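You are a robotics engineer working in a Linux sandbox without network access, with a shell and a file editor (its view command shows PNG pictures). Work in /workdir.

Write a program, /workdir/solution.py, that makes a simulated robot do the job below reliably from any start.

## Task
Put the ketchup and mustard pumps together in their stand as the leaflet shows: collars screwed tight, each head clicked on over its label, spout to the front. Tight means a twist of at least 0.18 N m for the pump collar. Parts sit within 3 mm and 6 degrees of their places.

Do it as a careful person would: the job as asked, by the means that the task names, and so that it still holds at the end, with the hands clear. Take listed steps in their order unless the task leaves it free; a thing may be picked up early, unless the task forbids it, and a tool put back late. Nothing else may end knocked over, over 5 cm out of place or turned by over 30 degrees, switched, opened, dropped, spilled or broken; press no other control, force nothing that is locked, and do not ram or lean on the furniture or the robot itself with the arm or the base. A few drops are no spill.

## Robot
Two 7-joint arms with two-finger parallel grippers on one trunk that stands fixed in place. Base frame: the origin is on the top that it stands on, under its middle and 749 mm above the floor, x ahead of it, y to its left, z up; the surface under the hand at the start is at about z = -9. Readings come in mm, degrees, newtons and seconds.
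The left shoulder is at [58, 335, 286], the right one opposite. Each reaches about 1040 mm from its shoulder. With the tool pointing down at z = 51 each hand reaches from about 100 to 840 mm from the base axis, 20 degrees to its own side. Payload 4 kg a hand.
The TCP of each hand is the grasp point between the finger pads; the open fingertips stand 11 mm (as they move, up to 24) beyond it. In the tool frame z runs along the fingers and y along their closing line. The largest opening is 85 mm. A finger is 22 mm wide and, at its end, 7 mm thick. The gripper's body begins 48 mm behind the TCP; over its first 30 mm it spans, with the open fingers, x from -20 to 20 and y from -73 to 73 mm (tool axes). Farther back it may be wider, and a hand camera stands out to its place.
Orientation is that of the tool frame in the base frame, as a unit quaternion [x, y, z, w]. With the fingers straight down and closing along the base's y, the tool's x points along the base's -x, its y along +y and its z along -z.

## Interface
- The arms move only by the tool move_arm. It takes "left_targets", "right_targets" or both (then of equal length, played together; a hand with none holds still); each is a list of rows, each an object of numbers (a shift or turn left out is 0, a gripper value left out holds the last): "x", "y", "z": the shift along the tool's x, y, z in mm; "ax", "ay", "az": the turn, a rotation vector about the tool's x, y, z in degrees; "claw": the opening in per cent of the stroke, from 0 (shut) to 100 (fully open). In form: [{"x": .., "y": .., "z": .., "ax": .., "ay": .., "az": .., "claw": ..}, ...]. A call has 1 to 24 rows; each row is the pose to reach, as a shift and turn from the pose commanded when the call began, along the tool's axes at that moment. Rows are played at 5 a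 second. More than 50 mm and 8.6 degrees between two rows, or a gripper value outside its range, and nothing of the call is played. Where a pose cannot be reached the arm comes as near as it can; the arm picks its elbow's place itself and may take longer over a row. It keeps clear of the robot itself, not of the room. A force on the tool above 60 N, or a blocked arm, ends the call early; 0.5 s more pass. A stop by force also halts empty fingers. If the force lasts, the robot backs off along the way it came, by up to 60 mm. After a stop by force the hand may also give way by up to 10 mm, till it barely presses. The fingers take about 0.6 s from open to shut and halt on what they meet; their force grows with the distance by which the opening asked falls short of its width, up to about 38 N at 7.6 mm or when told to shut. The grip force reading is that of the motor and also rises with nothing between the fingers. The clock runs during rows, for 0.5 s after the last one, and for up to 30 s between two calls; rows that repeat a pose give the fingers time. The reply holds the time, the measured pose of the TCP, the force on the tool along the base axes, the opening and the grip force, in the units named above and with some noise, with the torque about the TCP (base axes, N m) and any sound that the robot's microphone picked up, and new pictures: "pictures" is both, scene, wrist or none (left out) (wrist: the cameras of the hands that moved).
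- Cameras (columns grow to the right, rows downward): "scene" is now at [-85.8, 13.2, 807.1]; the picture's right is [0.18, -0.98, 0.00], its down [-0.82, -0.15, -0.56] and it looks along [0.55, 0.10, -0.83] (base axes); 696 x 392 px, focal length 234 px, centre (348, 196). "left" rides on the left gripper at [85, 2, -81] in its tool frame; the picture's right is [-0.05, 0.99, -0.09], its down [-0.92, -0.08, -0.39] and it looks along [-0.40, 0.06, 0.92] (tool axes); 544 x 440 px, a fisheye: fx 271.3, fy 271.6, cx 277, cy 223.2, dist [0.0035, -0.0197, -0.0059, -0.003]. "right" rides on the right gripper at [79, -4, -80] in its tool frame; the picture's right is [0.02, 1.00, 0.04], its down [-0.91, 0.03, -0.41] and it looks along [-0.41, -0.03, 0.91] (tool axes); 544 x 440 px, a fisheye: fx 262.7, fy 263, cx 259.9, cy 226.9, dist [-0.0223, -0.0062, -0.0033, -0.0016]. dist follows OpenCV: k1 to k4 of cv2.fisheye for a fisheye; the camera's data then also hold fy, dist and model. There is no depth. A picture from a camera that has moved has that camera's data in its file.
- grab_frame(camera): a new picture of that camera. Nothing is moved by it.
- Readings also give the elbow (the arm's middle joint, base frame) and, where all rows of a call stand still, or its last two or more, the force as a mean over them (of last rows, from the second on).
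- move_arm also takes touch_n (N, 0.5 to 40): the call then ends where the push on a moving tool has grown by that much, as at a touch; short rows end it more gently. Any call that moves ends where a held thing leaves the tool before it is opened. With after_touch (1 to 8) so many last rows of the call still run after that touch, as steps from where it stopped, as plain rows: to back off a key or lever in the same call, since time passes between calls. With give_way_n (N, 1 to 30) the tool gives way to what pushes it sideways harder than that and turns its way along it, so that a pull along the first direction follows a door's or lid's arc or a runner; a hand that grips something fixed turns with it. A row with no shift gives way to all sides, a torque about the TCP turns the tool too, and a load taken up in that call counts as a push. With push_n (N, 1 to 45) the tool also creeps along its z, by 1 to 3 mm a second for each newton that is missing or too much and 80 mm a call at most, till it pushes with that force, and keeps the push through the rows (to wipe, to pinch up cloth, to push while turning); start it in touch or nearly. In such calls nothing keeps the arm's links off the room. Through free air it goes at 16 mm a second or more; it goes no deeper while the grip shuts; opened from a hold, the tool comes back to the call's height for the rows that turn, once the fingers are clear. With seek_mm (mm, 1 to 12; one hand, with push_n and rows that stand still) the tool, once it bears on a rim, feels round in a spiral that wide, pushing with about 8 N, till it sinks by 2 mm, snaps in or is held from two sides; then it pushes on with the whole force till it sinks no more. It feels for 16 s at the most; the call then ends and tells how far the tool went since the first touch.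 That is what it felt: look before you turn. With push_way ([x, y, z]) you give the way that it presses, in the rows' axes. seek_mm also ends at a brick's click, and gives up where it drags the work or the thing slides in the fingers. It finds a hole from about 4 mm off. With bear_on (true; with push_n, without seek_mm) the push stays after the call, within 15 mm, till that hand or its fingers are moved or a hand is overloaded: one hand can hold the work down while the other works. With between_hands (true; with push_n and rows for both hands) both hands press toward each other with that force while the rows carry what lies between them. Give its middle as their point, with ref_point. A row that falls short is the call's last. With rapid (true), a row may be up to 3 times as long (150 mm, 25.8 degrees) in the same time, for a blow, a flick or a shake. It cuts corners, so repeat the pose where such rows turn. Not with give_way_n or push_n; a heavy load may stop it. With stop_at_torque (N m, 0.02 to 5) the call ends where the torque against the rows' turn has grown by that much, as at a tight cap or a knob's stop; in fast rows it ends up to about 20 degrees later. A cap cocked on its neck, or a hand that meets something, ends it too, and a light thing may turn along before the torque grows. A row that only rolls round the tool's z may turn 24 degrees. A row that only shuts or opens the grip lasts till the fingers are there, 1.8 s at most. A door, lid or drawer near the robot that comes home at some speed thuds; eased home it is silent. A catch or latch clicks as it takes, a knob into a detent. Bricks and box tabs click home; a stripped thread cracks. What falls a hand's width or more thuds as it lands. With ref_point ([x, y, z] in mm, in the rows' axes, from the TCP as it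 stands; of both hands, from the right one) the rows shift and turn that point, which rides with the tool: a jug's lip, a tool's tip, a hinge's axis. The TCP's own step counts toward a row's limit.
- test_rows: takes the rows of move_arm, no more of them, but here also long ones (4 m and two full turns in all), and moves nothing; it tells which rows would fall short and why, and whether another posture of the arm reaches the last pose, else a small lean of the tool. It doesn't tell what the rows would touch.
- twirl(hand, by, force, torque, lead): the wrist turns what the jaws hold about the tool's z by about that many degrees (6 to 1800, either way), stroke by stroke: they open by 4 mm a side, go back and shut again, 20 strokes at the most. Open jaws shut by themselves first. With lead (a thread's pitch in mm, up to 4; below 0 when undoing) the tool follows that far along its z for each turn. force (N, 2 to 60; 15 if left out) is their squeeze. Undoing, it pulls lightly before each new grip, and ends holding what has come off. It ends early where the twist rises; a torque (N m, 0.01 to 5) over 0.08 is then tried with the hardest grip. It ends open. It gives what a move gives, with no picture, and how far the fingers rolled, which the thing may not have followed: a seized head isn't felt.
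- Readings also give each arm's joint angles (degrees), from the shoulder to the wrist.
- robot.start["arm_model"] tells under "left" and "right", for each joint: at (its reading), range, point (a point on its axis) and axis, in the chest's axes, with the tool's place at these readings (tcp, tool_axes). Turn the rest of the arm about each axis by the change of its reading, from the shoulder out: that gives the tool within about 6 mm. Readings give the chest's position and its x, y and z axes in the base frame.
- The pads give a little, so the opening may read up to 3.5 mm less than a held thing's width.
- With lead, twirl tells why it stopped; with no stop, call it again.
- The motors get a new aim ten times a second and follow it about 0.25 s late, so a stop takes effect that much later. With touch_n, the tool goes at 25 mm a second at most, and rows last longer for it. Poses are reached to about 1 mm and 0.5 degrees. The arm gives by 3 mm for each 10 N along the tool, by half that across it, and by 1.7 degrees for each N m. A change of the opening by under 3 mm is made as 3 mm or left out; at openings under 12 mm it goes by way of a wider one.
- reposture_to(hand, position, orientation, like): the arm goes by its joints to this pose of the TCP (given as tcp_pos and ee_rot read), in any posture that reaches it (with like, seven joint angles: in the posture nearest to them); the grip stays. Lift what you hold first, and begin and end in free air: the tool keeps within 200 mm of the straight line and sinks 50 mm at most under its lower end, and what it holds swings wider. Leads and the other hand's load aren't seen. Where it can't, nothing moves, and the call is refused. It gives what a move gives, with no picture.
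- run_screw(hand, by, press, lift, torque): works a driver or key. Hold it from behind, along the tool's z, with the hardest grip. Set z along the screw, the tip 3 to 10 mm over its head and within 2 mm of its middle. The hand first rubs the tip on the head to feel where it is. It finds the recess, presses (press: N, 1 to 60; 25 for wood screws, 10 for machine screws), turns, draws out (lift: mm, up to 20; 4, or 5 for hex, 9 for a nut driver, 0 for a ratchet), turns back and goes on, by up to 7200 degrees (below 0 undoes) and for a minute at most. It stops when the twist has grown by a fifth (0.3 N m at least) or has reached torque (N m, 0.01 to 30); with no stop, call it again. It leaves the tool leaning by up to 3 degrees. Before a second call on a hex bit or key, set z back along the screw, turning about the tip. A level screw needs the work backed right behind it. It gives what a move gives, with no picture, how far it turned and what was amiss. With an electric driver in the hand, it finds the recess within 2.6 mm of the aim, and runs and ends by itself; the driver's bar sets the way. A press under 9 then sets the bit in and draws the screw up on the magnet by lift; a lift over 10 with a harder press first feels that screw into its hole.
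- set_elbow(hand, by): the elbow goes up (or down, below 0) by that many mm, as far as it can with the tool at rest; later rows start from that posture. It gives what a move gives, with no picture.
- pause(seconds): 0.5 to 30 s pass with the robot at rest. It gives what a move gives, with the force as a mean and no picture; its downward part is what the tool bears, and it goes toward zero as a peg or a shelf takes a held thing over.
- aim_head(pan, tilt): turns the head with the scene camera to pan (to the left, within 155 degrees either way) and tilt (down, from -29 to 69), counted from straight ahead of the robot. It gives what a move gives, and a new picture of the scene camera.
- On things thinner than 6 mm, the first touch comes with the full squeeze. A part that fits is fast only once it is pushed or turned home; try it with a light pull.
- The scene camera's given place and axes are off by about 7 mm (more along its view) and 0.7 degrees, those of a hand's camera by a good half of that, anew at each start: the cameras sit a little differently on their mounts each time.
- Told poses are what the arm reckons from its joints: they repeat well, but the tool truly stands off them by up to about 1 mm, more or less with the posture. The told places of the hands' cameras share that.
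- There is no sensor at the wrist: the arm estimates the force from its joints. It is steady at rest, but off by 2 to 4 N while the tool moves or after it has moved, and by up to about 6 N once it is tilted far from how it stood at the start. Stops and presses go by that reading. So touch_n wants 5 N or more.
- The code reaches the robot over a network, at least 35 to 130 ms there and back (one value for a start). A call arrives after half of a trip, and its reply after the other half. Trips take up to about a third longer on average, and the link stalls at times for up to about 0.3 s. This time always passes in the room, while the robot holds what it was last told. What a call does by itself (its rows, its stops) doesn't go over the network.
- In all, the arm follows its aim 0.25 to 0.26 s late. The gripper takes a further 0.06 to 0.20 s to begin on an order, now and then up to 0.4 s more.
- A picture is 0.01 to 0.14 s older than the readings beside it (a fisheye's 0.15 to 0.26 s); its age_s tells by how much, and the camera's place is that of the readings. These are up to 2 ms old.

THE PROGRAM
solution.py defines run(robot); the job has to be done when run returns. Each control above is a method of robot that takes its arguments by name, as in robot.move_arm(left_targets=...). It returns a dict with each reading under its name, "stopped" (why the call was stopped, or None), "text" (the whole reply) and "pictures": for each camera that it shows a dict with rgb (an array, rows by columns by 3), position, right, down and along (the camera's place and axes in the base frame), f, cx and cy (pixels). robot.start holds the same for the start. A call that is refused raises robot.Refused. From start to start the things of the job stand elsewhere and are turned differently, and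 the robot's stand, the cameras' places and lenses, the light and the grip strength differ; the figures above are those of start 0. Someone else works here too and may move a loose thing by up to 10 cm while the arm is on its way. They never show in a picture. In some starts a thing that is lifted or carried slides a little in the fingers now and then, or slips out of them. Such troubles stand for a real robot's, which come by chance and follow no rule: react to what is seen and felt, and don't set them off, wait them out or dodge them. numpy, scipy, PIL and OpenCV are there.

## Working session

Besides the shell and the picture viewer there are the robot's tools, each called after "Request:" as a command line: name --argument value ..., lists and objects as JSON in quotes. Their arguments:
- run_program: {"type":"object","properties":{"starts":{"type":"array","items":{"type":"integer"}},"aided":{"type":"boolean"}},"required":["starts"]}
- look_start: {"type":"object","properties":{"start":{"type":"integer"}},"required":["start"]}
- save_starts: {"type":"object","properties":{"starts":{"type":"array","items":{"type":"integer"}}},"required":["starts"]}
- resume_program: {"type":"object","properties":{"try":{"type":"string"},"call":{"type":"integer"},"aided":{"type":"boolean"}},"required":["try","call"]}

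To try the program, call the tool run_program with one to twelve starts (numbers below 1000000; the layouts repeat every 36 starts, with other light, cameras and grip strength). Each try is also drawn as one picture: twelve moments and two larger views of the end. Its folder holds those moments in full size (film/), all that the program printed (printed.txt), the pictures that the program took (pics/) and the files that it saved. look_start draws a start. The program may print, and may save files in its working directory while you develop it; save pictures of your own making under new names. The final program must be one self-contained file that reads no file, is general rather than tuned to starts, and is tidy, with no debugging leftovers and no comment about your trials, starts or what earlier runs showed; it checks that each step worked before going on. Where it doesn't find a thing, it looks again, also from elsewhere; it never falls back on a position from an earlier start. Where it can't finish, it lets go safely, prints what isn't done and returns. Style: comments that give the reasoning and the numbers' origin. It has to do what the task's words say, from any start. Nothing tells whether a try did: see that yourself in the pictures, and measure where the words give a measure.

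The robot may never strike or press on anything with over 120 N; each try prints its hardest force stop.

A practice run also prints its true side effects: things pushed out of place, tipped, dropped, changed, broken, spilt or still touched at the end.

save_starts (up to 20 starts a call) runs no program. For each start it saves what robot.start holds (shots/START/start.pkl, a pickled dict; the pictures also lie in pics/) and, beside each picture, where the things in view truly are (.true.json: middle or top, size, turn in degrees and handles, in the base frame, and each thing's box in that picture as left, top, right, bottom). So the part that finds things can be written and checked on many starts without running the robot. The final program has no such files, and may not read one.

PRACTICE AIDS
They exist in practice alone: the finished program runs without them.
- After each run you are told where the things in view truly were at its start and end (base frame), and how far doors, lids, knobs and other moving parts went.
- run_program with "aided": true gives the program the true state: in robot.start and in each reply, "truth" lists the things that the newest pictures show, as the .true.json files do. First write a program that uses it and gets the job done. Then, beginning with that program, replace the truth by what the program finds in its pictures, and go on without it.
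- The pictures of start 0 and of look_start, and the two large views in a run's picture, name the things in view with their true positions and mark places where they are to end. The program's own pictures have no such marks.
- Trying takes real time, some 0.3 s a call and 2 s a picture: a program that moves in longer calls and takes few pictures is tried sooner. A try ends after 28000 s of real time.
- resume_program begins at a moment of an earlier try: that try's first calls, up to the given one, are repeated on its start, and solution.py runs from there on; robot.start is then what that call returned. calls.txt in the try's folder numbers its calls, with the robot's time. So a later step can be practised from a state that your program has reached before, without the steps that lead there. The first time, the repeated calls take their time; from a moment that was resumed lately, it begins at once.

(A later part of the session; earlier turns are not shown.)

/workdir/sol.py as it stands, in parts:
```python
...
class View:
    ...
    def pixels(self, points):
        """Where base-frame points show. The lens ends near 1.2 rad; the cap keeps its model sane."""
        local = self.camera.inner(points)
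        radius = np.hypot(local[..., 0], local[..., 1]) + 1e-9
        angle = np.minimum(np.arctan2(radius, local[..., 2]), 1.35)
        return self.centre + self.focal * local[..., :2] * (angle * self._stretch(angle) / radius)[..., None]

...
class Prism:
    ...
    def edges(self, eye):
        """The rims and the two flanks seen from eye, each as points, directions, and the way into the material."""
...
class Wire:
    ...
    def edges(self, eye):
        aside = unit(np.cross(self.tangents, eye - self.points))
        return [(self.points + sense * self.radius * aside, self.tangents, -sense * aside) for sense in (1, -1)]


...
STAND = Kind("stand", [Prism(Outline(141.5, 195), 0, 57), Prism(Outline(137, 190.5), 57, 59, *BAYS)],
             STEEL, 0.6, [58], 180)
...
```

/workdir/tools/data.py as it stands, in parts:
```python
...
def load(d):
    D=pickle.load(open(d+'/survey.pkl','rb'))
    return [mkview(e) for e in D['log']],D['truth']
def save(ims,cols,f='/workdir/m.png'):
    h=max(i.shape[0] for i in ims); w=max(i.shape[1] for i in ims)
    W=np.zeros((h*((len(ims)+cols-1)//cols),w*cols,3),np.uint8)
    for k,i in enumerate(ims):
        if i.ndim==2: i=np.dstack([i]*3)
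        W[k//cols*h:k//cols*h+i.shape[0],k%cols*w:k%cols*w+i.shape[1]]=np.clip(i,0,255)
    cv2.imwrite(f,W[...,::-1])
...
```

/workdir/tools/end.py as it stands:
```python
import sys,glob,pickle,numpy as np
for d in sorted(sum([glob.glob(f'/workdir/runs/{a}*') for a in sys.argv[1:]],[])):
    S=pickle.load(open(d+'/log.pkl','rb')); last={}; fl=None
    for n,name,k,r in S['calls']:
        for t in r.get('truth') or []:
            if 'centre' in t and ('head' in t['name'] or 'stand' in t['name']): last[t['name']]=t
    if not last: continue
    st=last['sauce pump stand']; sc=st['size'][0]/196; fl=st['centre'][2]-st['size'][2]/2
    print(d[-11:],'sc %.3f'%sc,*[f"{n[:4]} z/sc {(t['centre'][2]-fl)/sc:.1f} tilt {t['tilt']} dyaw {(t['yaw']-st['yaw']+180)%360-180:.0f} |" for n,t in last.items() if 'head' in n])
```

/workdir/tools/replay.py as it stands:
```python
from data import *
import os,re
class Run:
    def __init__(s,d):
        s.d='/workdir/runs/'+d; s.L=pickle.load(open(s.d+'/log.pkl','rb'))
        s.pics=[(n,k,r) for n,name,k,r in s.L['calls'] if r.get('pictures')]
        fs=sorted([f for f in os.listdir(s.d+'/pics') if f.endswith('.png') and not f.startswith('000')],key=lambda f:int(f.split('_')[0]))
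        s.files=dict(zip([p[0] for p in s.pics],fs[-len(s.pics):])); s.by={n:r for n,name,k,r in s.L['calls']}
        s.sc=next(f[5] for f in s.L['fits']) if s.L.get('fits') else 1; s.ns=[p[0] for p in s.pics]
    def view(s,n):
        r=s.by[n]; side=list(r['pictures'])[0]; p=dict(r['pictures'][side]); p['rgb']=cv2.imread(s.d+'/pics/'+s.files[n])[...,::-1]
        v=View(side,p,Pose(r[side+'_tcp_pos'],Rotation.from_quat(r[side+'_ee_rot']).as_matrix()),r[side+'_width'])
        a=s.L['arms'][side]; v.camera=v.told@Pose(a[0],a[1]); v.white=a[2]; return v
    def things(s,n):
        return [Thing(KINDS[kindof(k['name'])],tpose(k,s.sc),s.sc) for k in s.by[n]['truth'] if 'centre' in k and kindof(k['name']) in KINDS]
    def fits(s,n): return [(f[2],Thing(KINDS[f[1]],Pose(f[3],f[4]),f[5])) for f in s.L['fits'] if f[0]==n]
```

Request:
run_program --starts '[9,10,11,12,14,15]' --aided true

```text
start 9: the program ran to its end; ended at 979 s after 661 calls; force stops 0; side effects: none; picture: runs/019_start9/film.png
truly, at the start (base frame, mm): sauce jar middle [481.0, -181.0, 44.0], turned -103.0 degrees; pump lid middle [480.0, -75.0, 9.0], turned 54.0 degrees; pump barrel middle [652.0, 38.0, 50.0], turned -43.0 degrees; pump spring middle [588.0, -92.0, 25.0], turned 42.0 degrees; pump plunger middle [560.0, -149.0, 43.0], turned -178.0 degrees; sauce jar middle [464.0, 502.0, 44.0], turned 90.0 degrees; pump lid middle [481.0, 405.0, 9.0], turned -92.0 degrees; pump barrel middle [528.0, 592.0, 50.0], turned 167.0 degrees; pump spring middle [569.0, 441.0, 25.0], turned 83.0 degrees; pump plunger middle [593.0, 413.0, 43.0], turned -108.0 degrees; pump collar middle [614.0, -154.0, 9.0], turned 179.0 degrees; ketchup pump head middle [555.0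, -244.0, 9.0], turned -31.0 degrees; pump collar middle [628.0, 453.0, 9.0], turned -23.0 degrees; mustard pump head middle [594.0, 505.0, 14.0], turned 91.0 degrees; sauce pump leaflet middle [177.0, -40.0, 124.0], turned 94.0 degrees; sauce pump stand middle [494.0, 176.0, 21.0], turned 90.0 degrees
truly, at the end (base frame, mm): sauce jar middle [494.0, 129.0, 47.0], turned -89.0 degrees; pump lid middle [494.0, 223.0, 99.0], turned 91.0 degrees; sauce jar middle [494.0, 223.0, 47.0], turned 90.0 degrees; pump lid middle [494.0, 129.0, 99.0], turned -89.0 degrees; pump plunger middle [495.0, 129.0, 115.0], turned -136.0 degrees; pump collar middle [494.0, 129.0, 114.0], turned 54.0 degrees; ketchup pump head middle [531.0, 130.0, 164.0], turned 91.0 degrees; pump collar middle [494.0, 223.0, 114.0], turned 119.0 degrees; mustard pump head middle [532.0, 223.0, 164.0], turned 90.0 degrees; mustard pump tray middle [532.0, 441.0, 7.0], turned 91.0 degrees
Both pumps are put together.

start 10: the program ran to its end; ended at 1037 s after 699 calls; force stops 0; side effects: none; picture: runs/019_start10/film.png
truly, at the start (base frame, mm): sauce jar middle [629.0, -352.0, 46.0], turned -37.0 degrees; pump lid middle [551.0, -269.0, 9.0], turned -73.0 degrees; pump barrel middle [510.0, -191.0, 52.0], turned 151.0 degrees; pump spring middle [635.0, -114.0, 22.0], turned 61.0 degrees; pump plunger middle [659.0, -248.0, 45.0], turned -56.0 degrees; sauce jar middle [178.0, 193.0, 46.0], turned -52.0 degrees; pump lid middle [240.0, 1.0, 5.0], turned -59.0 degrees; pump barrel middle [241.0, 141.0, 56.0], turned -154.0 degrees; pump spring middle [449.0, 125.0, 22.0], turned -126.0 degrees; pump plunger middle [287.0, 217.0, 45.0], turned 141.0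 degrees; pump collar middle [703.0, -221.0, 9.0], turned 127.0 degrees; ketchup pump head middle [727.0, -392.0, 6.0], turned -31.0 degrees; pump collar middle [332.0, 227.0, 9.0], turned 129.0 degrees; mustard pump head middle [270.0, 287.0, 14.0], turned 126.0 degrees; sauce pump leaflet middle [413.0, -480.0, 120.0], turned 141.0 degrees; sauce pump stand middle [411.0, -81.0, 22.0], turned 129.0 degrees
truly, at the end (base frame, mm): sauce jar middle [381.0, -42.0, 48.0], turned -51.0 degrees; pump lid middle [441.0, -119.0, 103.0], turned -51.0 degrees; pump barrel middle [440.0, -118.0, 68.0], turned 160.0 degrees; pump plunger middle [381.0, -42.0, 120.0], turned -16.0 degrees; sauce jar middle [441.0, -119.0, 48.0], turned 129.0 degrees; pump lid middle [381.0, -42.0, 103.0], turned -50.0 degrees; pump barrel middle [381.0, -42.0, 68.0], turned -144.0 degrees; pump plunger middle [441.0, -118.0, 120.0], turned 121.0 degrees; pump collar middle [441.0, -119.0, 119.0], turned 0.0 degrees; ketchup pump head middle [471.0, -94.0, 171.0], turned 128.0 degrees; pump collar middle [381.0, -42.0, 119.0], turned -111.0 degrees; mustard pump head middle [412.0, -18.0, 172.0], turned 129.0 degrees; sauce pump leaflet middle [413.0, -480.0, 120.0], turned 141.0 degrees
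Setback: the jar is not where it should be.
Both pumps are put together.

start 11: the program ran to its end; ended at 1475 s after 1039 calls; force stops 0; side effects: none; picture: runs/019_start11/film.png
truly, at the start (base frame, mm): sauce jar middle [606.0, -338.0, 49.0], turned -50.0 degrees; pump lid middle [542.0, -263.0, 15.0], turned -10.0 degrees; pump barrel middle [598.0, -466.0, 56.0], turned 45.0 degrees; pump spring middle [611.0, -84.0, 27.0], turned -129.0 degrees; pump plunger middle [645.0, -231.0, 49.0], turned 114.0 degrees; sauce jar middle [192.0, 177.0, 49.0], turned -43.0 degrees; pump lid middle [330.0, 67.0, 11.0], turned -52.0 degrees; pump barrel middle [221.0, 102.0, 60.0], turned -161.0 degrees; pump spring middle [287.0, 185.0, 31.0], turned -142.0 degrees; pump plunger middle [266.0, 277.0, 49.0], turned -148.0 degrees; pump collar middle [673.0, -183.0, 15.0], turned 127.0 degrees; ketchup pump head middle [706.0, -263.0, 20.0], turned 130.0 degrees; pump collar middle [322.0, 269.0, 15.0], turned -154.0 degrees; mustard pump head middle [189.0, 322.0, 12.0], turned -67.0 degrees; sauce pump stand middle [406.0, -68.0, 27.0], turned 123.0 degrees; ketchup pump tray middle [617.0, -255.0, 12.0], turned 130.0 degrees
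truly, at the end (base frame, mm): sauce jar middle [432.0, -108.0, 52.0], turned -56.0 degrees; pump lid middle [432.0, -107.0, 105.0], turned -56.0 degrees; pump barrel middle [380.0, -30.0, 71.0], turned 109.0 degrees; pump spring middle [432.0, -107.0, 47.0], turned -123.0 degrees; pump plunger middle [432.0, -107.0, 121.0], turned 137.0 degrees; sauce jar middle [380.0, -30.0, 52.0], turned -57.0 degrees; pump lid middle [380.0, -30.0, 105.0], turned -56.0 degrees; pump barrel middle [432.0, -107.0, 71.0], turned -145.0 degrees; pump plunger middle [380.0, -30.0, 121.0], turned -175.0 degrees; pump collar middle [432.0, -107.0, 119.0], turned -170.0 degrees; ketchup pump head middle [609.0, -302.0, 15.0], turned 90.0 degrees; pump collar middle [380.0, -30.0, 119.0], turned -36.0 degrees; mustard pump head middle [189.0, 322.0, 12.0], turned -67.0 degrees; sauce pump leaflet middle [414.0, -491.0, 131.0], turned 130.0 degrees
Setback: the lid is not where it should be.
Setback: the stand is not where it should be.
Setback: the stand is not where it should be.
Setback: the stand is not where it should be.
Setback: the stand is not where it should be.
Setback: the stand is not where it should be.
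Setback: the stand is not where it should be.
Setback: the stand is not where it should be.
Setback: the stand is not where it should be.
Not done: building in the mustard pump's head; building in the ketchup pump's head.

start 12: the program ran to its end; ended at 1028 s after 698 calls; force stops 0; side effects: none; picture: runs/019_start12/film.png
truly, at the start (base frame, mm): sauce jar middle [661.0, -320.0, 46.0], turned -34.0 degrees; pump lid middle [471.0, -185.0, 5.0], turned 135.0 degrees; pump barrel middle [539.0, -113.0, 53.0], turned 121.0 degrees; pump spring middle [641.0, -4.0, 22.0], turned -69.0 degrees; pump plunger middle [679.0, -185.0, 45.0], turned -110.0 degrees; sauce jar middle [165.0, 158.0, 46.0], turned 124.0 degrees; pump lid middle [260.0, 121.0, 9.0], turned 135.0 degrees; pump barrel middle [377.0, 170.0, 53.0], turned 169.0 degrees; pump spring middle [367.0, 259.0, 26.0], turned 117.0 degrees; pump plunger middle [260.0, 227.0, 45.0], turned -107.0 degrees; pump collar middle [717.0, -141.0, 9.0], turned -139.0 degrees; ketchup pump head middle [768.0, -224.0, 14.0], turned 142.0 degrees; pump collar middle [314.0, 280.0, 9.0], turned -102.0 degrees; mustard pump head middle [216.0, 285.0, 14.0], turned 149.0 degrees; sauce pump stand middle [407.0, -37.0, 22.0], turned 136.0 degrees; mustard pump tray middle [240.0, 193.0, 7.0], turned 149.0 degrees
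truly, at the end (base frame, mm): sauce jar middle [372.0, -2.0, 49.0], turned -44.0 degrees; pump lid middle [443.0, -71.0, 105.0], turned 137.0 degrees; pump plunger middle [443.0, -71.0, 122.0], turned -93.0 degrees; sauce jar middle [443.0, -71.0, 49.0], turned 136.0 degrees; pump lid middle [372.0, -2.0, 105.0], turned 137.0 degrees; pump plunger middle [372.0, -1.0, 122.0], turned -119.0 degrees; pump collar middle [372.0, -2.0, 120.0], turned 121.0 degrees; ketchup pump head middle [471.0, -43.0, 174.0], turned 135.0 degrees; pump collar middle [443.0, -71.0, 120.0], turned 82.0 degrees; mustard pump head middle [399.0, 26.0, 174.0], turned 135.0 degrees; sauce pump leaflet middle [425.0, -486.0, 117.0], turned 129.0 degrees
Setback: the lid is not where it should be.
Both pumps are put together.

start 14: the program ran to its end; ended at 969 s after 669 calls; force stops 0; side effects: none; picture: runs/019_start14/film.png
truly, at the start (base frame, mm): sauce jar middle [688.0, -268.0, 40.0], turned -35.0 degrees; pump lid middle [566.0, -128.0, 2.0], turned 133.0 degrees; pump barrel middle [760.0, -327.0, 47.0], turned 126.0 degrees; pump spring middle [688.0, -88.0, 22.0], turned 117.0 degrees; pump plunger middle [705.0, -152.0, 39.0], turned -150.0 degrees; sauce jar middle [227.0, 206.0, 40.0], turned -40.0 degrees; pump lid middle [298.0, 156.0, 6.0], turned -25.0 degrees; pump barrel middle [484.0, 190.0, 47.0], turned 161.0 degrees; pump spring middle [285.0, 405.0, 18.0], turned 50.0 degrees; pump plunger middle [333.0, 246.0, 39.0], turned -64.0 degrees; pump collar middle [763.0, -131.0, 6.0], turned 114.0 degrees; ketchup pump head middle [789.0, -189.0, 11.0], turned 136.0 degrees; pump collar middle [365.0, 304.0, 6.0], turned 60.0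 degrees; mustard pump head middle [300.0, 305.0, 11.0], turned 140.0 degrees; sauce pump stand middle [465.0, -12.0, 18.0], turned 141.0 degrees; sauce pump leaflet middle [432.0, -441.0, 123.0], turned 142.0 degrees
truly, at the end (base frame, mm): sauce jar middle [501.0, -41.0, 43.0], turned -39.0 degrees; pump lid middle [501.0, -42.0, 95.0], turned 142.0 degrees; pump plunger middle [501.0, -41.0, 111.0], turned -130.0 degrees; sauce jar middle [429.0, 18.0, 43.0], turned -39.0 degrees; pump lid middle [430.0, 18.0, 95.0], turned -39.0 degrees; pump barrel middle [501.0, -42.0, 62.0], turned 154.0 degrees; pump plunger middle [431.0, 18.0, 111.0], turned -70.0 degrees; pump collar middle [501.0, -42.0, 109.0], turned -14.0 degrees; ketchup pump head middle [525.0, -13.0, 161.0], turned 140.0 degrees; pump collar middle [430.0, 18.0, 109.0], turned -100.0 degrees; mustard pump head middle [453.0, 46.0, 159.0], turned 141.0 degrees; sauce pump leaflet middle [432.0, -441.0, 123.0], turned 142.0 degrees
Both pumps are put together.

start 15: the program ran to its end; ended at 994 s after 687 calls; force stops 0; side effects: none; picture: runs/019_start15/film.png
truly, at the start (base frame, mm): sauce jar middle [655.0, -334.0, 50.0], turned -38.0 degrees; pump lid middle [596.0, -249.0, 14.0], turned -32.0 degrees; pump barrel middle [819.0, -319.0, 57.0], turned -54.0 degrees; pump plunger middle [670.0, -234.0, 49.0], turned 159.0 degrees; sauce jar middle [213.0, 191.0, 50.0], turned -61.0 degrees; pump lid middle [291.0, 137.0, 14.0], turned 119.0 degrees; pump barrel middle [433.0, 182.0, 57.0], turned -153.0 degrees; pump spring middle [474.0, 140.0, 27.0], turned 79.0 degrees; pump plunger middle [308.0, 219.0, 49.0], turned -133.0 degrees; pump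 collar middle [725.0, -203.0, 14.0], turned -157.0 degrees; ketchup pump head middle [758.0, -256.0, 19.0], turned 135.0 degrees; pump collar middle [376.0, 260.0, 14.0], turned -41.0 degrees; mustard pump head middle [245.0, 307.0, 13.0], turned 56.0 degrees; sauce pump leaflet middle [418.0, -431.0, 123.0], turned 120.0 degrees; sauce pump stand middle [434.0, -73.0, 27.0], turned 135.0 degrees; ketchup pump tray middle [666.0, -256.0, 12.0], turned 135.0 degrees
truly, at the end (base frame, mm): sauce jar middle [468.0, -107.0, 53.0], turned -44.0 degrees; pump lid middle [468.0, -107.0, 107.0], turned -44.0 degrees; pump barrel middle [400.0, -38.0, 72.0], turned -7.0 degrees; pump plunger middle [468.0, -106.0, 123.0], turned 174.0 degrees; sauce jar middle [400.0, -39.0, 53.0], turned -44.0 degrees; pump lid middle [400.0, -39.0, 107.0], turned 137.0 degrees; pump barrel middle [467.0, -107.0, 72.0], turned -167.0 degrees; pump plunger middle [400.0, -38.0, 123.0], turned -148.0 degrees; pump collar middle [468.0, -107.0, 122.0], turned -98.0 degrees; ketchup pump head middle [496.0, -80.0, 173.0], turned 135.0 degrees; pump collar middle [400.0, -39.0, 122.0], turned -96.0 degrees; mustard pump head middle [426.0, -12.0, 174.0], turned 136.0 degrees; sauce pump leaflet middle [418.0, -431.0, 123.0], turned 120.0 degrees
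Setback: the collar is not where it should be.
Both pumps are put together.
```

```bash
cd /workdir; python3 tools/end.py 019; python3 tools/stat.py 019 -v | cut -c1-170; grep -h "stand x" runs/019_start11/log.txt | awk '{printf "%s:%s ",$2,$3}' | fold -w 200; echo; for s in 10 11 12 15; do grep -m1 -B1 SETBACK runs/019_start$s/log.txt | head -1| cut -c1-200; done; grep -B2 "SETBACK the stand" runs/019_start11/log.txt | head -6 | cut -c1-170; cd tools; python3 - <<'E'
from replay import *
R=Run('019_start11')
ns=[n for n in R.ns if any(t.kind is STAND for l,t in R.fits(n))]
ims=[]
for n in [ns[22],ns[24],ns[25],ns[26]]:
    v=R.view(n); im=v.rgb.copy(); T=R.things(n); print(n,[l for l,t in R.fits(n)])
    for l,t in R.fits(n):
        if t.kind is STAND:
            for x in v.pixels(t.edges(v.camera.pos,[o for o in T if o.kind is not STAND])[0]): cv2.circle(im,tuple(np.rint(x).astype(int)),0,(255,0,255),-1)
    ims.append(im)
save(ims,2)
E
```

```text
019_start10 sc 1.000 ketc z/sc 178.5 tilt 2 dyaw -1 | must z/sc 179.5 tilt 1 dyaw 0 |
019_start11 sc 0.954 ketc z/sc 16.8 tilt 1 dyaw -33 | must z/sc 13.6 tilt 1 dyaw 170 |
019_start12 sc 1.020 ketc z/sc 178.4 tilt 2 dyaw -1 | must z/sc 178.4 tilt 0 dyaw -1 |
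019_start14 sc 0.944 ketc z/sc 181.2 tilt 0 dyaw -1 | must z/sc 179.0 tilt 1 dyaw 0 |
019_start15 sc 0.985 ketc z/sc 177.7 tilt 2 dyaw 0 | must z/sc 178.7 tilt 0 dyaw 1 |
/019_start9 sc 0.954 ketc z/sc 179.2 tilt 1 dyaw 1 | must z/sc 179.2 tilt 1 dyaw 0 |
jar 12 [0.5 0.7 1.4 1.8 3.3] seated [-0.6 -0.3  0.8] [0.6 0.8 1.5]
lid 12 [0.2 0.3 0.6 0.9 1.2] seated [-0.9 -0.9 -0.4] [0.7 0.3 0.8]
barrel 12 [-4.2 -3.8  0.1  0.6  0.7] seated [-0.9 -0.9  0.9] [1.2 0.9 2.6]
spring 12 [-1.  -0.8 -0.1  0.4  0.5] seated
plunger 12 [-0.1  0.3  0.6  1.1  1.4] seated [-0.8 -0.6 -0.6] [0.7 0.9 1.6]
collar 12 [0.9 1.2 1.6 2.  2.3] seated [-1.3 -0.3  0.8] [1.1 1.1 2.6]
rolled 12 [1021.  1091.9 1206.5 1302.5 1311. ] seated
head 15 [0.8 2.  4.9 9.3 9.4] seated [ 0.1 -0.6  0.1] [1.4 1.2 5.4]
019/10 barrel held 0.73/0.88 foot moved [ 2.9 -0.9 6.9] err [-0.5 -0.4 -6.5] yaw 0.0 tilt 3.6/0
019/10 press_home 1.2 True snap
019/10 press_home 0.1 True snap
019/11 jar held 0.43/0.84 foot moved [-0.1 0.2 7.3] err [-0.2 -0.2 0.5] yaw -0.1 tilt 0.6/0
019/11 barrel held 0.78/0.91 foot moved [1.4 0.4 6.5] err [-0.5 0.4 -5.6] yaw 0.0 tilt 3.4/0
019/11 spring held 1.14/1.37 foot moved [-0.5 0.4 -4.7] err [ 0.4 -0.1 0.9] yaw 0.0 tilt 0.3/0
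019/11 neighbour mustard head 0.59
019/11 neighbour mustard head 0.56
019/11 PUT ASIDE ketchup head [ 570.8 -287. 16.6] tilt 0 lean 0
019/11 ketchup head right ketchup head cost 0.5 lean 5/0 width 33 open 47 [9.3, 9.4, 9.1, 9.2, 9.0]
019/11 PUT ASIDE ketchup head [ 570.8 -302. 16.6] tilt 0 lean 0
019/11 PUT ASIDE ketchup head [ 570.8 -302. 16.6] tilt 0 lean 0
019/11 PUT ASIDE ketchup head [ 570.8 -302. 16.6] tilt 0 lean 0
019/11 PUT ASIDE ketchup head [ 570.8 -302. 16.6] tilt 0 lean 0
019/11 PUT ASIDE ketchup head [ 570.8 -302. 16.6] tilt 0 lean 0
019/11 PUT ASIDE ketchup head [ 570.8 -302. 16.6] tilt 0 lean 0
019/11 PUT ASIDE ketchup head [ 570.8 -302. 16.6] tilt 0 lean 0
019/12 press_home 0.5 True snap
019/12 press_home 0.7 True
019/14 press_home -0.2 True snap
019/14 press_home 1.6 True snap
019/15 press_home 0.0 True snap
019/15 press_home 0.5 True
019/9 ketchup head held 0.64/0.93 foot moved [ 0.9 -0.1 3.8] err [-1.8 0.2 -3.2] yaw 0.4 tilt 0.2/3
019/9 press_home 0.2 True snap
019/9 press_home -0.2 True snap
x1:0.82 x1:0.93 x2:0.88 x2:0.91 x3:0.79 x3:0.82 x3:0.76 x4:0.94 x4:0.78 x5:0.92 x5:0.98 x6:0.95 x6:0.91 x7:0.88 x7:0.99 x8:0.88 x8:0.88 x9:0.95 x9:0.95 x10:0.90 x10:0.93 x11:0.92 x11:0.92 x12:0.93 x12
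:0.97 x13:0.96 x13:0.94 x13:0.91 x13:0.93 x13:0.84 x13:0.71 x13:0.49 x13:0.50 x13:0.32 x13:0.32 x13:0.34 x13:0.35 x13:0.34 x13:0.32 x13:0.35 
    jar x1 0.30 moved [-3.8 0.3 0. ] err [-21.1 25.5 -0.6] yaw 1.1 tilt 0.0/0
    lid x1 0.17 moved [-3.7 0.2 0. ] err [-51. 30.2 0.1] yaw -0.6 tilt 0.0/0
    lid x1 0.05 moved [ 0.5 -1.2 0. ] err [16.6 65.8 0.7] yaw 1.4 tilt 0.0/0
    collar x1 0.14 moved [-1.6 1.8 0. ] err [ 17.4 -22. -0.4] yaw -0.0 tilt 0.0/0
    ketchup head held 0.79/0.81 foot moved [-0.5 -0.3 0.1] err [-1.4 -0.4 -2.2] yaw 0.1 tilt 0.3/3
    stand x13 0.49 moved [-0.3 1.8 0. ] err [-1.3 3.7 0.6] yaw 3.9 tilt 0.0/0
    SETBACK the stand is not where it should be
--
    ketchup head held 0.82/0.82 foot moved [-0.2 0.1 0.6] err [-1.1 -0.8 -3.3] yaw -0.1 tilt 0.3/3
    stand x13 0.32 moved [ 0.8 -1.2 0. ] err [-0.3 1.4 0.6] yaw 7.7 tilt 0.0/0
497 ['held 1.15/1.15 foot moved [ 0.4  0.1 -0.1]', 'x11 0.92 moved [ 0.1 -0.   0. ]', 'x5 1.14 moved [-0.1 -0.1  0. ]', 'x1 0.99 moved [ 0.1 -0.1  0. ]']
549 ['held 1.00/1.00 foot moved [ 0.6  0.1 -0. ]', 'x12 0.97 moved [-0.  -0.1  0. ]', 'x5 0.70 moved [ 0.1 -0.   0. ]', 'x1 0.42 moved [-0.1  0.2  0. ]']
598 ['held 0.77/0.77 foot moved [-0.4 -0.   0.2]', 'x13 0.96 moved [0.2 0.2 0. ]', 'x6 0.87 moved [ 0.  -0.4  0. ]', 'x1 0.00 moved [-0.  0.  0.]']
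601 ['held 0.76/0.78 foot moved [-0.6 -0.   0. ]', 'x13 0.94 moved [-0.1 -0.   0. ]', 'x6 0.79 moved [-0.  -0.3  0. ]', 'x1 0.09 moved [ 0.1 -0.2  0. ]']
```

View /workdir/m.png

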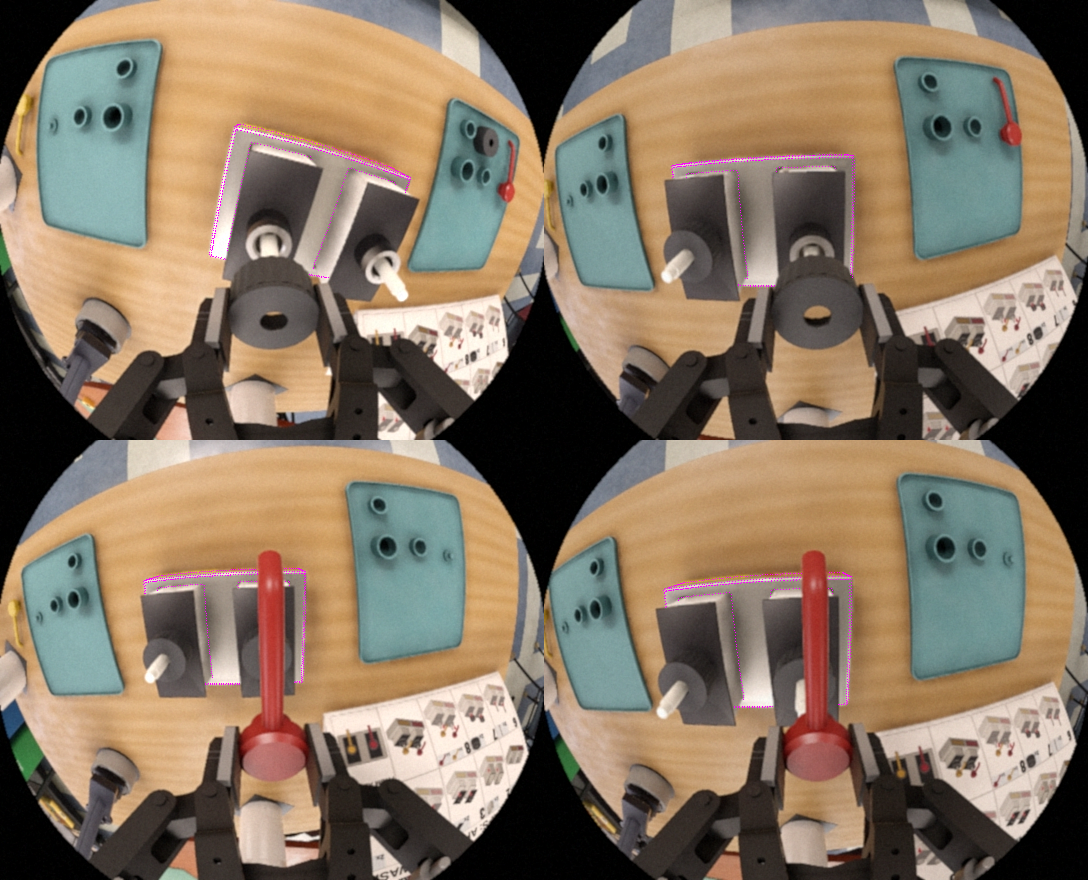

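```bash
cd /workdir && python3 - <<'E'
import pickle
S=pickle.load(open(f'/workdir/runs/019_start11/log.pkl','rb'))
for n,name,k,r in S['calls']:
    if 583<=n<=626 and n not in (593,595,597,600) or 640<n<700 and r.get('pictures'): print(n,k.get('push_n') or k.get('touch_n') or '',r['right_tcp_pos'],r['right_ft_force'],*[(t['name'][:8],*map(int,t['centre']),int(t['yaw']),t['tilt']) for t in r['truth'] if 'centre' in t and (('ketchup pump head' in t['name'] and n<640) or ('plun' in t['name'] and t['centre'][0]>410 and 597<n<640) or ('stand' in t['name'] and n>640))])
E
awk '/PLAN ketchup head/{c++} c>=1' runs/019_start11/log.txt | grep "x[0-9]\|held\|SETB" | head -44 | cut -c1-120
```

```text
583  [681.1, -284.8, 174.9] [0.1, 2.4, -2.3] ('ketchup ', 706, -263, 19, 130, 4)
584  [680.9, -285.0, 175.2] [0.3, 2.7, -2.2] ('ketchup ', 706, -263, 19, 130, 4)
586  [680.2, -286.1, 76.6] [1.0, 2.5, 0.3] ('ketchup ', 706, -263, 19, 130, 4)
587  [680.0, -286.1, 76.2] [1.0, 2.7, 0.4] ('ketchup ', 706, -263, 19, 130, 4)
589  [679.9, -284.9, 66.3] [2.0, 1.8, -0.5] ('ketchup ', 706, -263, 19, 130, 4)
590 8 [679.9, -285.1, 40.2] [2.0, 1.0, -2.5] ('ketchup ', 706, -263, 19, 130, 4)
591  [679.9, -285.0, 40.3] [1.9, 0.9, -2.4] ('ketchup ', 706, -263, 19, 130, 4)
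598  [431.2, -107.7, 258.7] [3.3, 0.2, -0.7] ('pump plu', 431, -108, 121, 138, 0) ('ketchup ', 461, -88, 242, 123, 3)
601  [434.8, -112.0, 210.6] [0.4, 1.9, -1.5] ('pump plu', 431, -108, 121, 138, 0) ('ketchup ', 465, -92, 194, 123, 3)
603  [434.0, -111.4, 203.1] [0.3, 2.2, -2.1] ('pump plu', 431, -108, 121, 138, 0) ('ketchup ', 464, -91, 186, 123, 3)
604 8 [434.2, -111.0, 198.3] [1.9, 2.8, -0.6] ('pump plu', 432, -108, 121, 138, 0) ('ketchup ', 465, -91, 182, 123, 3)
605 8 [435.0, -111.3, 198.4] [1.8, 3.4, -0.8] ('pump plu', 432, -108, 121, 138, 0) ('ketchup ', 465, -91, 182, 123, 3)
606 16 [435.4, -110.7, 198.0] [0.3, 0.7, 15.5] ('pump plu', 432, -107, 120, 138, 1) ('ketchup ', 466, -91, 182, 123, 3)
607 4 [434.0, -111.2, 198.2] [1.0, 2.2, 2.4] ('pump plu', 431, -107, 121, 138, 1) ('ketchup ', 464, -91, 182, 123, 3)
609  [433.7, -111.8, 207.6] [1.3, 1.3, -1.5] ('pump plu', 432, -108, 121, 138, 0) ('ketchup ', 464, -92, 191, 123, 3)
610  [433.9, -111.8, 207.9] [1.4, 1.1, -1.8] ('pump plu', 432, -108, 121, 138, 0) ('ketchup ', 464, -92, 191, 123, 3)
612  [434.8, -111.5, 202.8] [1.2, 1.3, -1.0] ('pump plu', 432, -108, 121, 138, 0) ('ketchup ', 465, -92, 186, 123, 3)
613 8 [434.7, -111.1, 198.1] [0.8, 2.0, -0.4] ('pump plu', 432, -108, 121, 138, 0) ('ketchup ', 464, -91, 181, 124, 3)
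614 8 [434.6, -111.1, 198.2] [-0.3, 1.8, -1.1] ('pump plu', 431, -108, 121, 138, 0) ('ketchup ', 465, -91, 182, 123, 3)
615 16 [435.5, -110.4, 198.0] [-0.3, 0.7, 14.9] ('pump plu', 432, -107, 120, 138, 0) ('ketchup ', 466, -90, 182, 123, 3)
616 4 [434.1, -111.5, 198.0] [0.1, 1.6, 4.2] ('pump plu', 431, -108, 121, 138, 1) ('ketchup ', 464, -92, 182, 123, 3)
618  [432.8, -112.2, 207.7] [-0.7, 2.3, -2.2] ('pump plu', 432, -108, 121, 138, 0) ('ketchup ', 463, -92, 191, 123, 3)
619  [432.8, -112.1, 207.4] [-0.7, 2.5, -2.2] ('pump plu', 432, -108, 121, 138, 0) ('ketchup ', 463, -92, 191, 123, 3)
621  [432.7, -111.0, 203.6] [-0.9, 2.2, -1.3] ('pump plu', 432, -108, 121, 138, 0) ('ketchup ', 463, -91, 187, 123, 3)
622 8 [433.9, -111.5, 198.3] [1.4, 1.6, 0.7] ('pump plu', 432, -107, 121, 138, 0) ('ketchup ', 464, -91, 181, 124, 3)
623 8 [433.1, -111.0, 198.3] [2.2, 1.1, 0.2] ('pump plu', 432, -108, 121, 137, 0) ('ketchup ', 463, -91, 182, 123, 3)
624 16 [434.4, -111.0, 197.8] [-0.2, -0.1, 16.3] ('pump plu', 433, -108, 120, 137, 1) ('ketchup ', 465, -91, 182, 123, 3)
625 4 [432.8, -111.6, 198.0] [1.1, 1.2, 3.8] ('pump plu', 432, -108, 121, 137, 1) ('ketchup ', 463, -92, 182, 123, 3)
647  [426.7, -102.5, 206.8] [2.6, 2.1, -3.0] ('sauce pu', 406, -68, 27, 123, 0)
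662  [471.6, -368.0, 314.9] [2.0, 1.9, -2.1]
665  [458.1, -225.2, 315.1] [0.5, 0.9, -1.8] ('sauce pu', 406, -68, 27, 123, 0)
668  [596.6, -163.8, 315.1] [1.5, 0.9, -1.1] ('sauce pu', 406, -68, 27, 123, 0)
671  [620.0, -403.9, 316.1] [1.0, 2.1, -1.0]
674  [372.7, -217.2, 314.7] [1.6, 2.3, -1.6] ('sauce pu', 406, -68, 27, 123, 0)
677  [298.8, -102.4, 315.1] [2.0, 1.0, -2.4] ('sauce pu', 406, -68, 27, 123, 0)
680  [390.0, 18.9, 315.3] [0.6, 0.2, -1.5] ('sauce pu', 406, -68, 27, 123, 0)
683  [520.2, -186.7, 314.3] [0.4, 0.8, -1.8] ('sauce pu', 406, -68, 27, 123, 0)
688  [572.9, -286.8, 175.6] [1.2, 1.6, 0.0]
691  [572.1, -287.0, 69.0] [1.2, 2.1, -2.0]
    ketchup head x1 0.95 moved [-0.3 0. 0. ] err [-0.5 -0.4 -0.3] yaw 0.5 tilt 5.1/4
    ketchup head x1 0.97 moved [-0. -0. -0.1] err [-0.5 -0.5 -0.4] yaw 0.4 tilt 5.2/4
    ketchup head x1 0.90 moved [ 0.1 -0.1 0. ] err [-0.4 -0.7 -1.2] yaw 0.3 tilt 6.5/4
    ketchup head x1 0.95 moved [-0.4 -0.3 -0.6] err [-0.8 -1. -2. ] yaw 0.3 tilt 6.9/4
    ketchup head held 0.77/0.77 foot moved [-0.4 -0. 0.2] err [-0.5 -0.4 -2.7] yaw 0.2 tilt 0.2/3
    stand x13 0.96 moved [0.2 0.2 0. ] err [-0.1 -0.5 0.6] yaw 0.1 tilt 0.0/0
    jar x6 0.87 moved [ 0. -0.4 0. ] err [ 0.9 0.6 -0.1] yaw 0.5 tilt 0.0/0
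    plunger x1 0.00 moved [-0. 0. 0.] err [ 2.9 -3.9 -0.8] yaw -0.0 tilt 0.0/0
    ketchup head held 0.76/0.78 foot moved [-0.6 -0. 0. ] err [-0.9 -0.9 -2.4] yaw 0.1 tilt 0.3/3
    stand x13 0.94 moved [-0.1 -0. 0. ] err [-0.2 -0.5 0.6] yaw 0.2 tilt 0.0/0
    jar x6 0.79 moved [-0. -0.3 0. ] err [ 0.8 0.4 -0.1] yaw 0.4 tilt 0.0/0
    plunger x1 0.09 moved [ 0.1 -0.2 0. ] err [ 2.9 -4. -0.8] yaw -0.0 tilt 0.0/0
    ketchup head held 0.78/0.80 foot moved [-0.8 0.2 0. ] err [-0.8 -1. -2.1] yaw 0.0 tilt 0.3/3
    stand x13 0.91 moved [ 0.1 -0.3 0. ] err [-0.1 -0.8 0.6] yaw 0.2 tilt 0.0/0
    jar x6 0.80 moved [ 0.3 -0.2 0. ] err [ 0. 0.3 -0.1] yaw 0.4 tilt 0.0/0
    plunger x1 0.39 moved [ 0.4 -0.6 0. ] err [ 2.2 -4.7 -0.8] yaw -0.0 tilt 0.0/0
    ketchup head held 0.78/0.80 foot moved [-0.7 0.3 0.1] err [-1. -1.2 -2.9] yaw 0.2 tilt 0.2/3
    stand x13 0.93 moved [0.1 0.2 0. ] err [-0.1 -0.6 0.6] yaw 0.3 tilt 0.0/0
    jar x6 0.71 moved [ 0.6 -0.5 0. ] err [ 0.1 0.6 -0.1] yaw 0.1 tilt 0.0/0
    plunger x1 0.37 moved [ 0.4 -0.7 0. ] err [ 1.9 -4. -0.8] yaw -0.0 tilt 0.0/0
    ketchup head held 0.77/0.79 foot moved [-0.7 0. 0. ] err [-0.8 -0.8 -2.3] yaw 0.2 tilt 0.5/3
    stand x13 0.84 moved [0.1 0.2 0. ] err [ 0. -0.4 0.6] yaw 0.7 tilt 0.0/0
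    jar x6 0.70 moved [ 1.2 -0.3 0. ] err [-0.2 2.2 -0.1] yaw 0.8 tilt 0.0/0
    plunger x1 0.13 moved [ 0. -0.2 0. ] err [ 0.5 -2. -0.8] yaw -0.0 tilt 0.0/0
    ketchup head held 0.77/0.81 foot moved [-0.2 0. 0.2] err [-0.2 -0.8 -2.7] yaw -0.3 tilt 0.9/2
    stand x13 0.71 moved [-1. 2.2 0. ] err [-1. 1.9 0.6] yaw 1.7 tilt 0.0/0
    jar x6 0.23 moved [-0.2 0.1 0. ] err [-5.4 8.3 -0.1] yaw 3.0 tilt 0.0/0
    plunger x1 0.06 moved [-0. -0.1 0. ] err [-3.7 3.1 -0.8] yaw -0.0 tilt 0.0/0
    ketchup head held 0.79/0.81 foot moved [-0.5 -0.3 0.1] err [-1.4 -0.4 -2.2] yaw 0.1 tilt 0.3/3
    stand x13 0.49 moved [-0.3 1.8 0. ] err [-1.3 3.7 0.6] yaw 3.9 tilt 0.0/0
    SETBACK the stand is not where it should be
    ketchup head x1 0.97 moved [-1. -0.1 0. ] err [-1. 0.1 -0.8] yaw -0.5 tilt 2.1/1
    ketchup head x1 0.97 moved [-0. 0. -0.] err [-1. 0.1 -0.9] yaw -0.5 tilt 2.2/1
    ketchup head x1 0.88 moved [ 0.1 -0.4 -0. ] err [-1. -0.2 -1.7] yaw -0.4 tilt 3.4/1
    ketchup head x1 0.93 moved [-0.4 0.1 -0.5] err [-1.4 -0.2 -2.3] yaw -0.5 tilt 3.7/1
    ketchup head held 0.76/0.80 foot moved [-0.2 -0.1 0.3] err [-1. -1.1 -2.8] yaw 0.1 tilt 0.0/3
    stand x13 0.50 moved [-0.1 0.8 0. ] err [-1.1 2.7 0.6] yaw 3.6 tilt 0.0/0
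    jar x6 0.13 moved [-0.4 -0.1 0. ] err [-13.5 16.4 -0.1] yaw 6.6 tilt 0.0/0
    plunger x1 0.15 moved [ 0. -0. 0.] err [-13. 15.5 -0.8] yaw -0.0 tilt 0.0/0
    ketchup head held 0.82/0.82 foot moved [-0.2 0.1 0.6] err [-1.1 -0.8 -3.3] yaw -0.1 tilt 0.3/3
    stand x13 0.32 moved [ 0.8 -1.2 0. ] err [-0.3 1.4 0.6] yaw 7.7 tilt 0.0/0
    SETBACK the stand is not where it should be
    ketchup head x1 0.99 moved [-0.6 0. 0. ] err [-0.2 0.3 -0.7] yaw -0.3 tilt 2.4/1
    ketchup head x1 0.99 moved [-0. 0. -0.1] err [-0.3 0.3 -0.8] yaw -0.3 tilt 2.5/1
```

```bash
cd /workdir && grep -h -A9 "^    rolled" runs/019_start*/log.txt | grep "x[0-9]" | cut -c1-90 | sed 's/ yaw.*//' | paste - - - | cut -c1-220; grep -B6 -A6 "press_home 1.6" runs/019_start14/log.txt | cut -c1-130; python3 - <<'E'
import pickle
S=pickle.load(open(f'/workdir/runs/019_start14/log.pkl','rb'))
for n,name,k,r in S['calls']:
    if n>650: print(n,k.get('push_n') or k.get('touch_n') or '',*[(t['name'][:8],*map(int,t['centre']),t['tilt'],t['foot_top_z']) for t in r['truth'] if 'centre' in t and ('ketchup pump head' in t['name'] or ('plun' in t['name'] and t['centre'][0]>480))])
E
```

```text
    jar x6 0.98 moved [-1.1 -0.8 0. ] err [-0.6 -0.7 -0.2]	    plunger x1 0.93 moved [-0.2 -0. 0. ] err [-0.4 -0.8 -0.6]	    collar x1 0.95 moved [ 0.8 -0.6 0. ] err [-0.6 -0.5 -0.5]
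    jar x6 0.97 moved [ 0.7 -0.4 0. ] err [ 0.2 -0.1 -0.2]	    plunger x1 0.80 moved [-0.8 -0. 0. ] err [-0.6 -0.4 -0.6]	    collar x1 0.97 moved [0.4 0.3 0. ] err [-0. -0.5 -0.5]
    jar x6 0.97 moved [-0.1 -0.2 0. ] err [-0.4 0.3 -0.1]	    plunger x1 0.86 moved [-0.5 -0.5 0. ] err [-0.3 0.3 -0.8]	    collar x1 0.91 moved [ 0.3 -0.1 0. ] err [0. 0.1 0.3]
    jar x6 0.71 moved [ 2.2 -1.5 0. ] err [ 0.7 0.8 -0.1]	    plunger x1 0.55 moved [1.6 0.9 0. ] err [ 4.3 -2.8 -0.8]	    collar x1 0.80 moved [-2.5 3.5 0. ] err [ 0. -0.4 0.3]
    jar x6 1.14 moved [-0.3 -0.5 0. ] err [ 0.7 -0.5 -0.2]	    plunger x1 1.02 moved [-0. -0. 0.] err [-0.1 0.4 -0.4]	    collar x1 1.14 moved [0.2 0. 0. ] err [ 0.7 -0.5 0.6]
    jar x6 1.13 moved [-0.4 -0.7 0. ] err [-0.3 0.9 -0.2]	    plunger x1 0.99 moved [0.1 0.4 0. ] err [-0.6 0.7 -0.4]	    collar x1 1.09 moved [0.5 0.1 0. ] err [-0.5 0.4 0.6]
    jar x6 0.97 moved [-1.9 0.8 0. ] err [-0.6 0.7 -0.6]	    plunger x1 0.94 moved [0.2 0.6 0. ] err [-0.2 -0.4 -1. ]	    collar x1 0.99 moved [ 1. -1.1 0. ] err [-0.4 -0.7 0.1]
    jar x6 1.16 moved [-0. -0.6 0. ] err [-0.3 -1. -0.6]	    plunger x1 1.06 moved [ 0.1 -0.4 0. ] err [ 0.3 -0.6 -1. ]	    collar x1 1.13 moved [ 0.5 -0.2 0. ] err [ 0.5 -0.7 0.1]
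    jar x6 1.13 moved [ 0.7 -0.3 0. ] err [-1.2 -0.3 -1. ]	    plunger x1 0.99 moved [-0.1 0.1 0. ] err [-1.3 -0.2 -0.7]	    collar x1 1.01 moved [ 0. -0.2 0. ] err [-1.2 -0.4 -0.6]
    jar x6 1.02 moved [-2.3 -0.2 0. ] err [-1.5 -0.7 -1. ]	    plunger x1 1.02 moved [0. 0.9 0. ] err [-0.5 0.6 -0.7]	    collar x1 1.04 moved [-0. -0.2 0. ] err [-0.5 -0.5 -0.6]
    jar x6 1.11 moved [-0.2 0.8 0. ] err [-1.1 0. -0.9]	    plunger x1 0.92 moved [0.1 0.7 0. ] err [ 0.2 0.5 -0.4]	    collar x1 1.10 moved [-0.1 0. 0. ] err [-0.1 -0.4 -0.3]
    jar x6 1.13 moved [-1.8 -0. 0. ] err [-0.7 0.8 -0.9]	    plunger x1 1.04 moved [-0.4 -0.1 0. ] err [-0. -0.1 -0.4]	    collar x1 1.04 moved [0. 0. 0.] err [ 0.1 -0.1 -0.3]
653 949.7 r move 1 {'pictures': 'wrist'} [502.1, -41.7, 270.9] w 12.4 F [0.7, 2.1, 0.1] 
    ketchup head x1 1.03 moved [-0.2 -0.2 0. ] err [ 0.6 -1. -0.2] yaw 0.1 tilt 0.7/1
655 951.3 r move 5  [501.7, -41.8, 215.1] w 12.4 F [-0.2, 1.8, 1.6] 
656 955.0 r move 17 {'touch_n': 8} [502.2, -42.2, 201.2] w 12.4 F [-1.6, 1.1, 2.7] {'stopped': 'row 15 (right hand): F changed by 
657 956.7 r move 6 {'push_n': 20} [503.1, -41.9, 198.0] w 12.4 F [-6.2, -1.8, 17.6] {'heard': 'snap'}
658 958.5 r move 6 {'push_n': 4} [501.3, -42.3, 198.4] w 12.4 F [-3.3, 0.2, 3.8] 
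    press_home 1.6 True snap
659 959.4 r move 2  [501.3, -42.3, 198.4] w 12.4 F [-3.3, 0.2, 3.8] 
661 960.8 r move 4  [501.2, -42.8, 247.3] w 12.4 F [-0.9, 1.4, 0.2] 
662 961.6 r move 1 {'pictures': 'wrist'} [501.3, -42.8, 246.8] w 12.4 F [-0.8, 1.4, 0.2] 
664 963.2 r move 5  [501.5, -41.6, 308.9] w 12.4 F [0.3, 3.2, -0.8] 
665 963.9 r move 1 {'pictures': 'wrist'} [501.6, -41.5, 308.5] w 12.4 F [0.2, 3.1, -1.0] 
    ketchup head x1 1.02 moved [-0.4 0.5 0.4] err [-0.5 -1.4 -1.9] yaw -0.1 tilt 0.2/0
652  ('pump plu', 501, -41, 111, 1, [65.0, 156.0]) ('ketchup ', 524, -14, 164, 1, [150.0, 177.0])
653  ('pump plu', 501, -41, 111, 1, [65.0, 156.0]) ('ketchup ', 524, -14, 164, 1, [150.0, 177.0])
655  ('pump plu', 501, -41, 111, 1, [65.0, 156.0]) ('ketchup ', 524, -14, 164, 1, [150.0, 177.0])
656 8 ('pump plu', 501, -41, 111, 1, [65.0, 156.0]) ('ketchup ', 524, -14, 164, 0, [151.0, 177.0])
657 20 ('pump plu', 502, -41, 110, 2, [65.0, 156.0]) ('ketchup ', 525, -13, 161, 0, [148.0, 174.0])
658 4 ('pump plu', 501, -41, 111, 1, [65.0, 156.0]) ('ketchup ', 523, -13, 161, 0, [148.0, 175.0])
659  ('pump plu', 501, -41, 111, 1, [65.0, 156.0]) ('ketchup ', 523, -13, 161, 0, [148.0, 174.0])
661  ('pump plu', 501, -41, 111, 1, [65.0, 156.0]) ('ketchup ', 525, -13, 161, 0, [148.0, 174.0])
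662  ('pump plu', 501, -41, 111, 1, [65.0, 156.0]) ('ketchup ', 525, -13, 161, 0, [148.0, 174.0])
664  ('pump plu', 501, -41, 111, 1, [65.0, 156.0]) ('ketchup ', 525, -13, 161, 0, [148.0, 174.0])
665  ('pump plu', 501, -41, 111, 1, [65.0, 156.0]) ('ketchup ', 525, -13, 161, 0, [148.0, 174.0])
667  ('pump plu', 501, -41, 111, 1, [65.0, 156.0]) ('ketchup ', 525, -13, 161, 0, [148.0, 174.0])
669  ('pump plu', 501, -41, 111, 1, [65.0, 156.0]) ('ketchup ', 525, -13, 161, 0, [148.0, 174.0])
```

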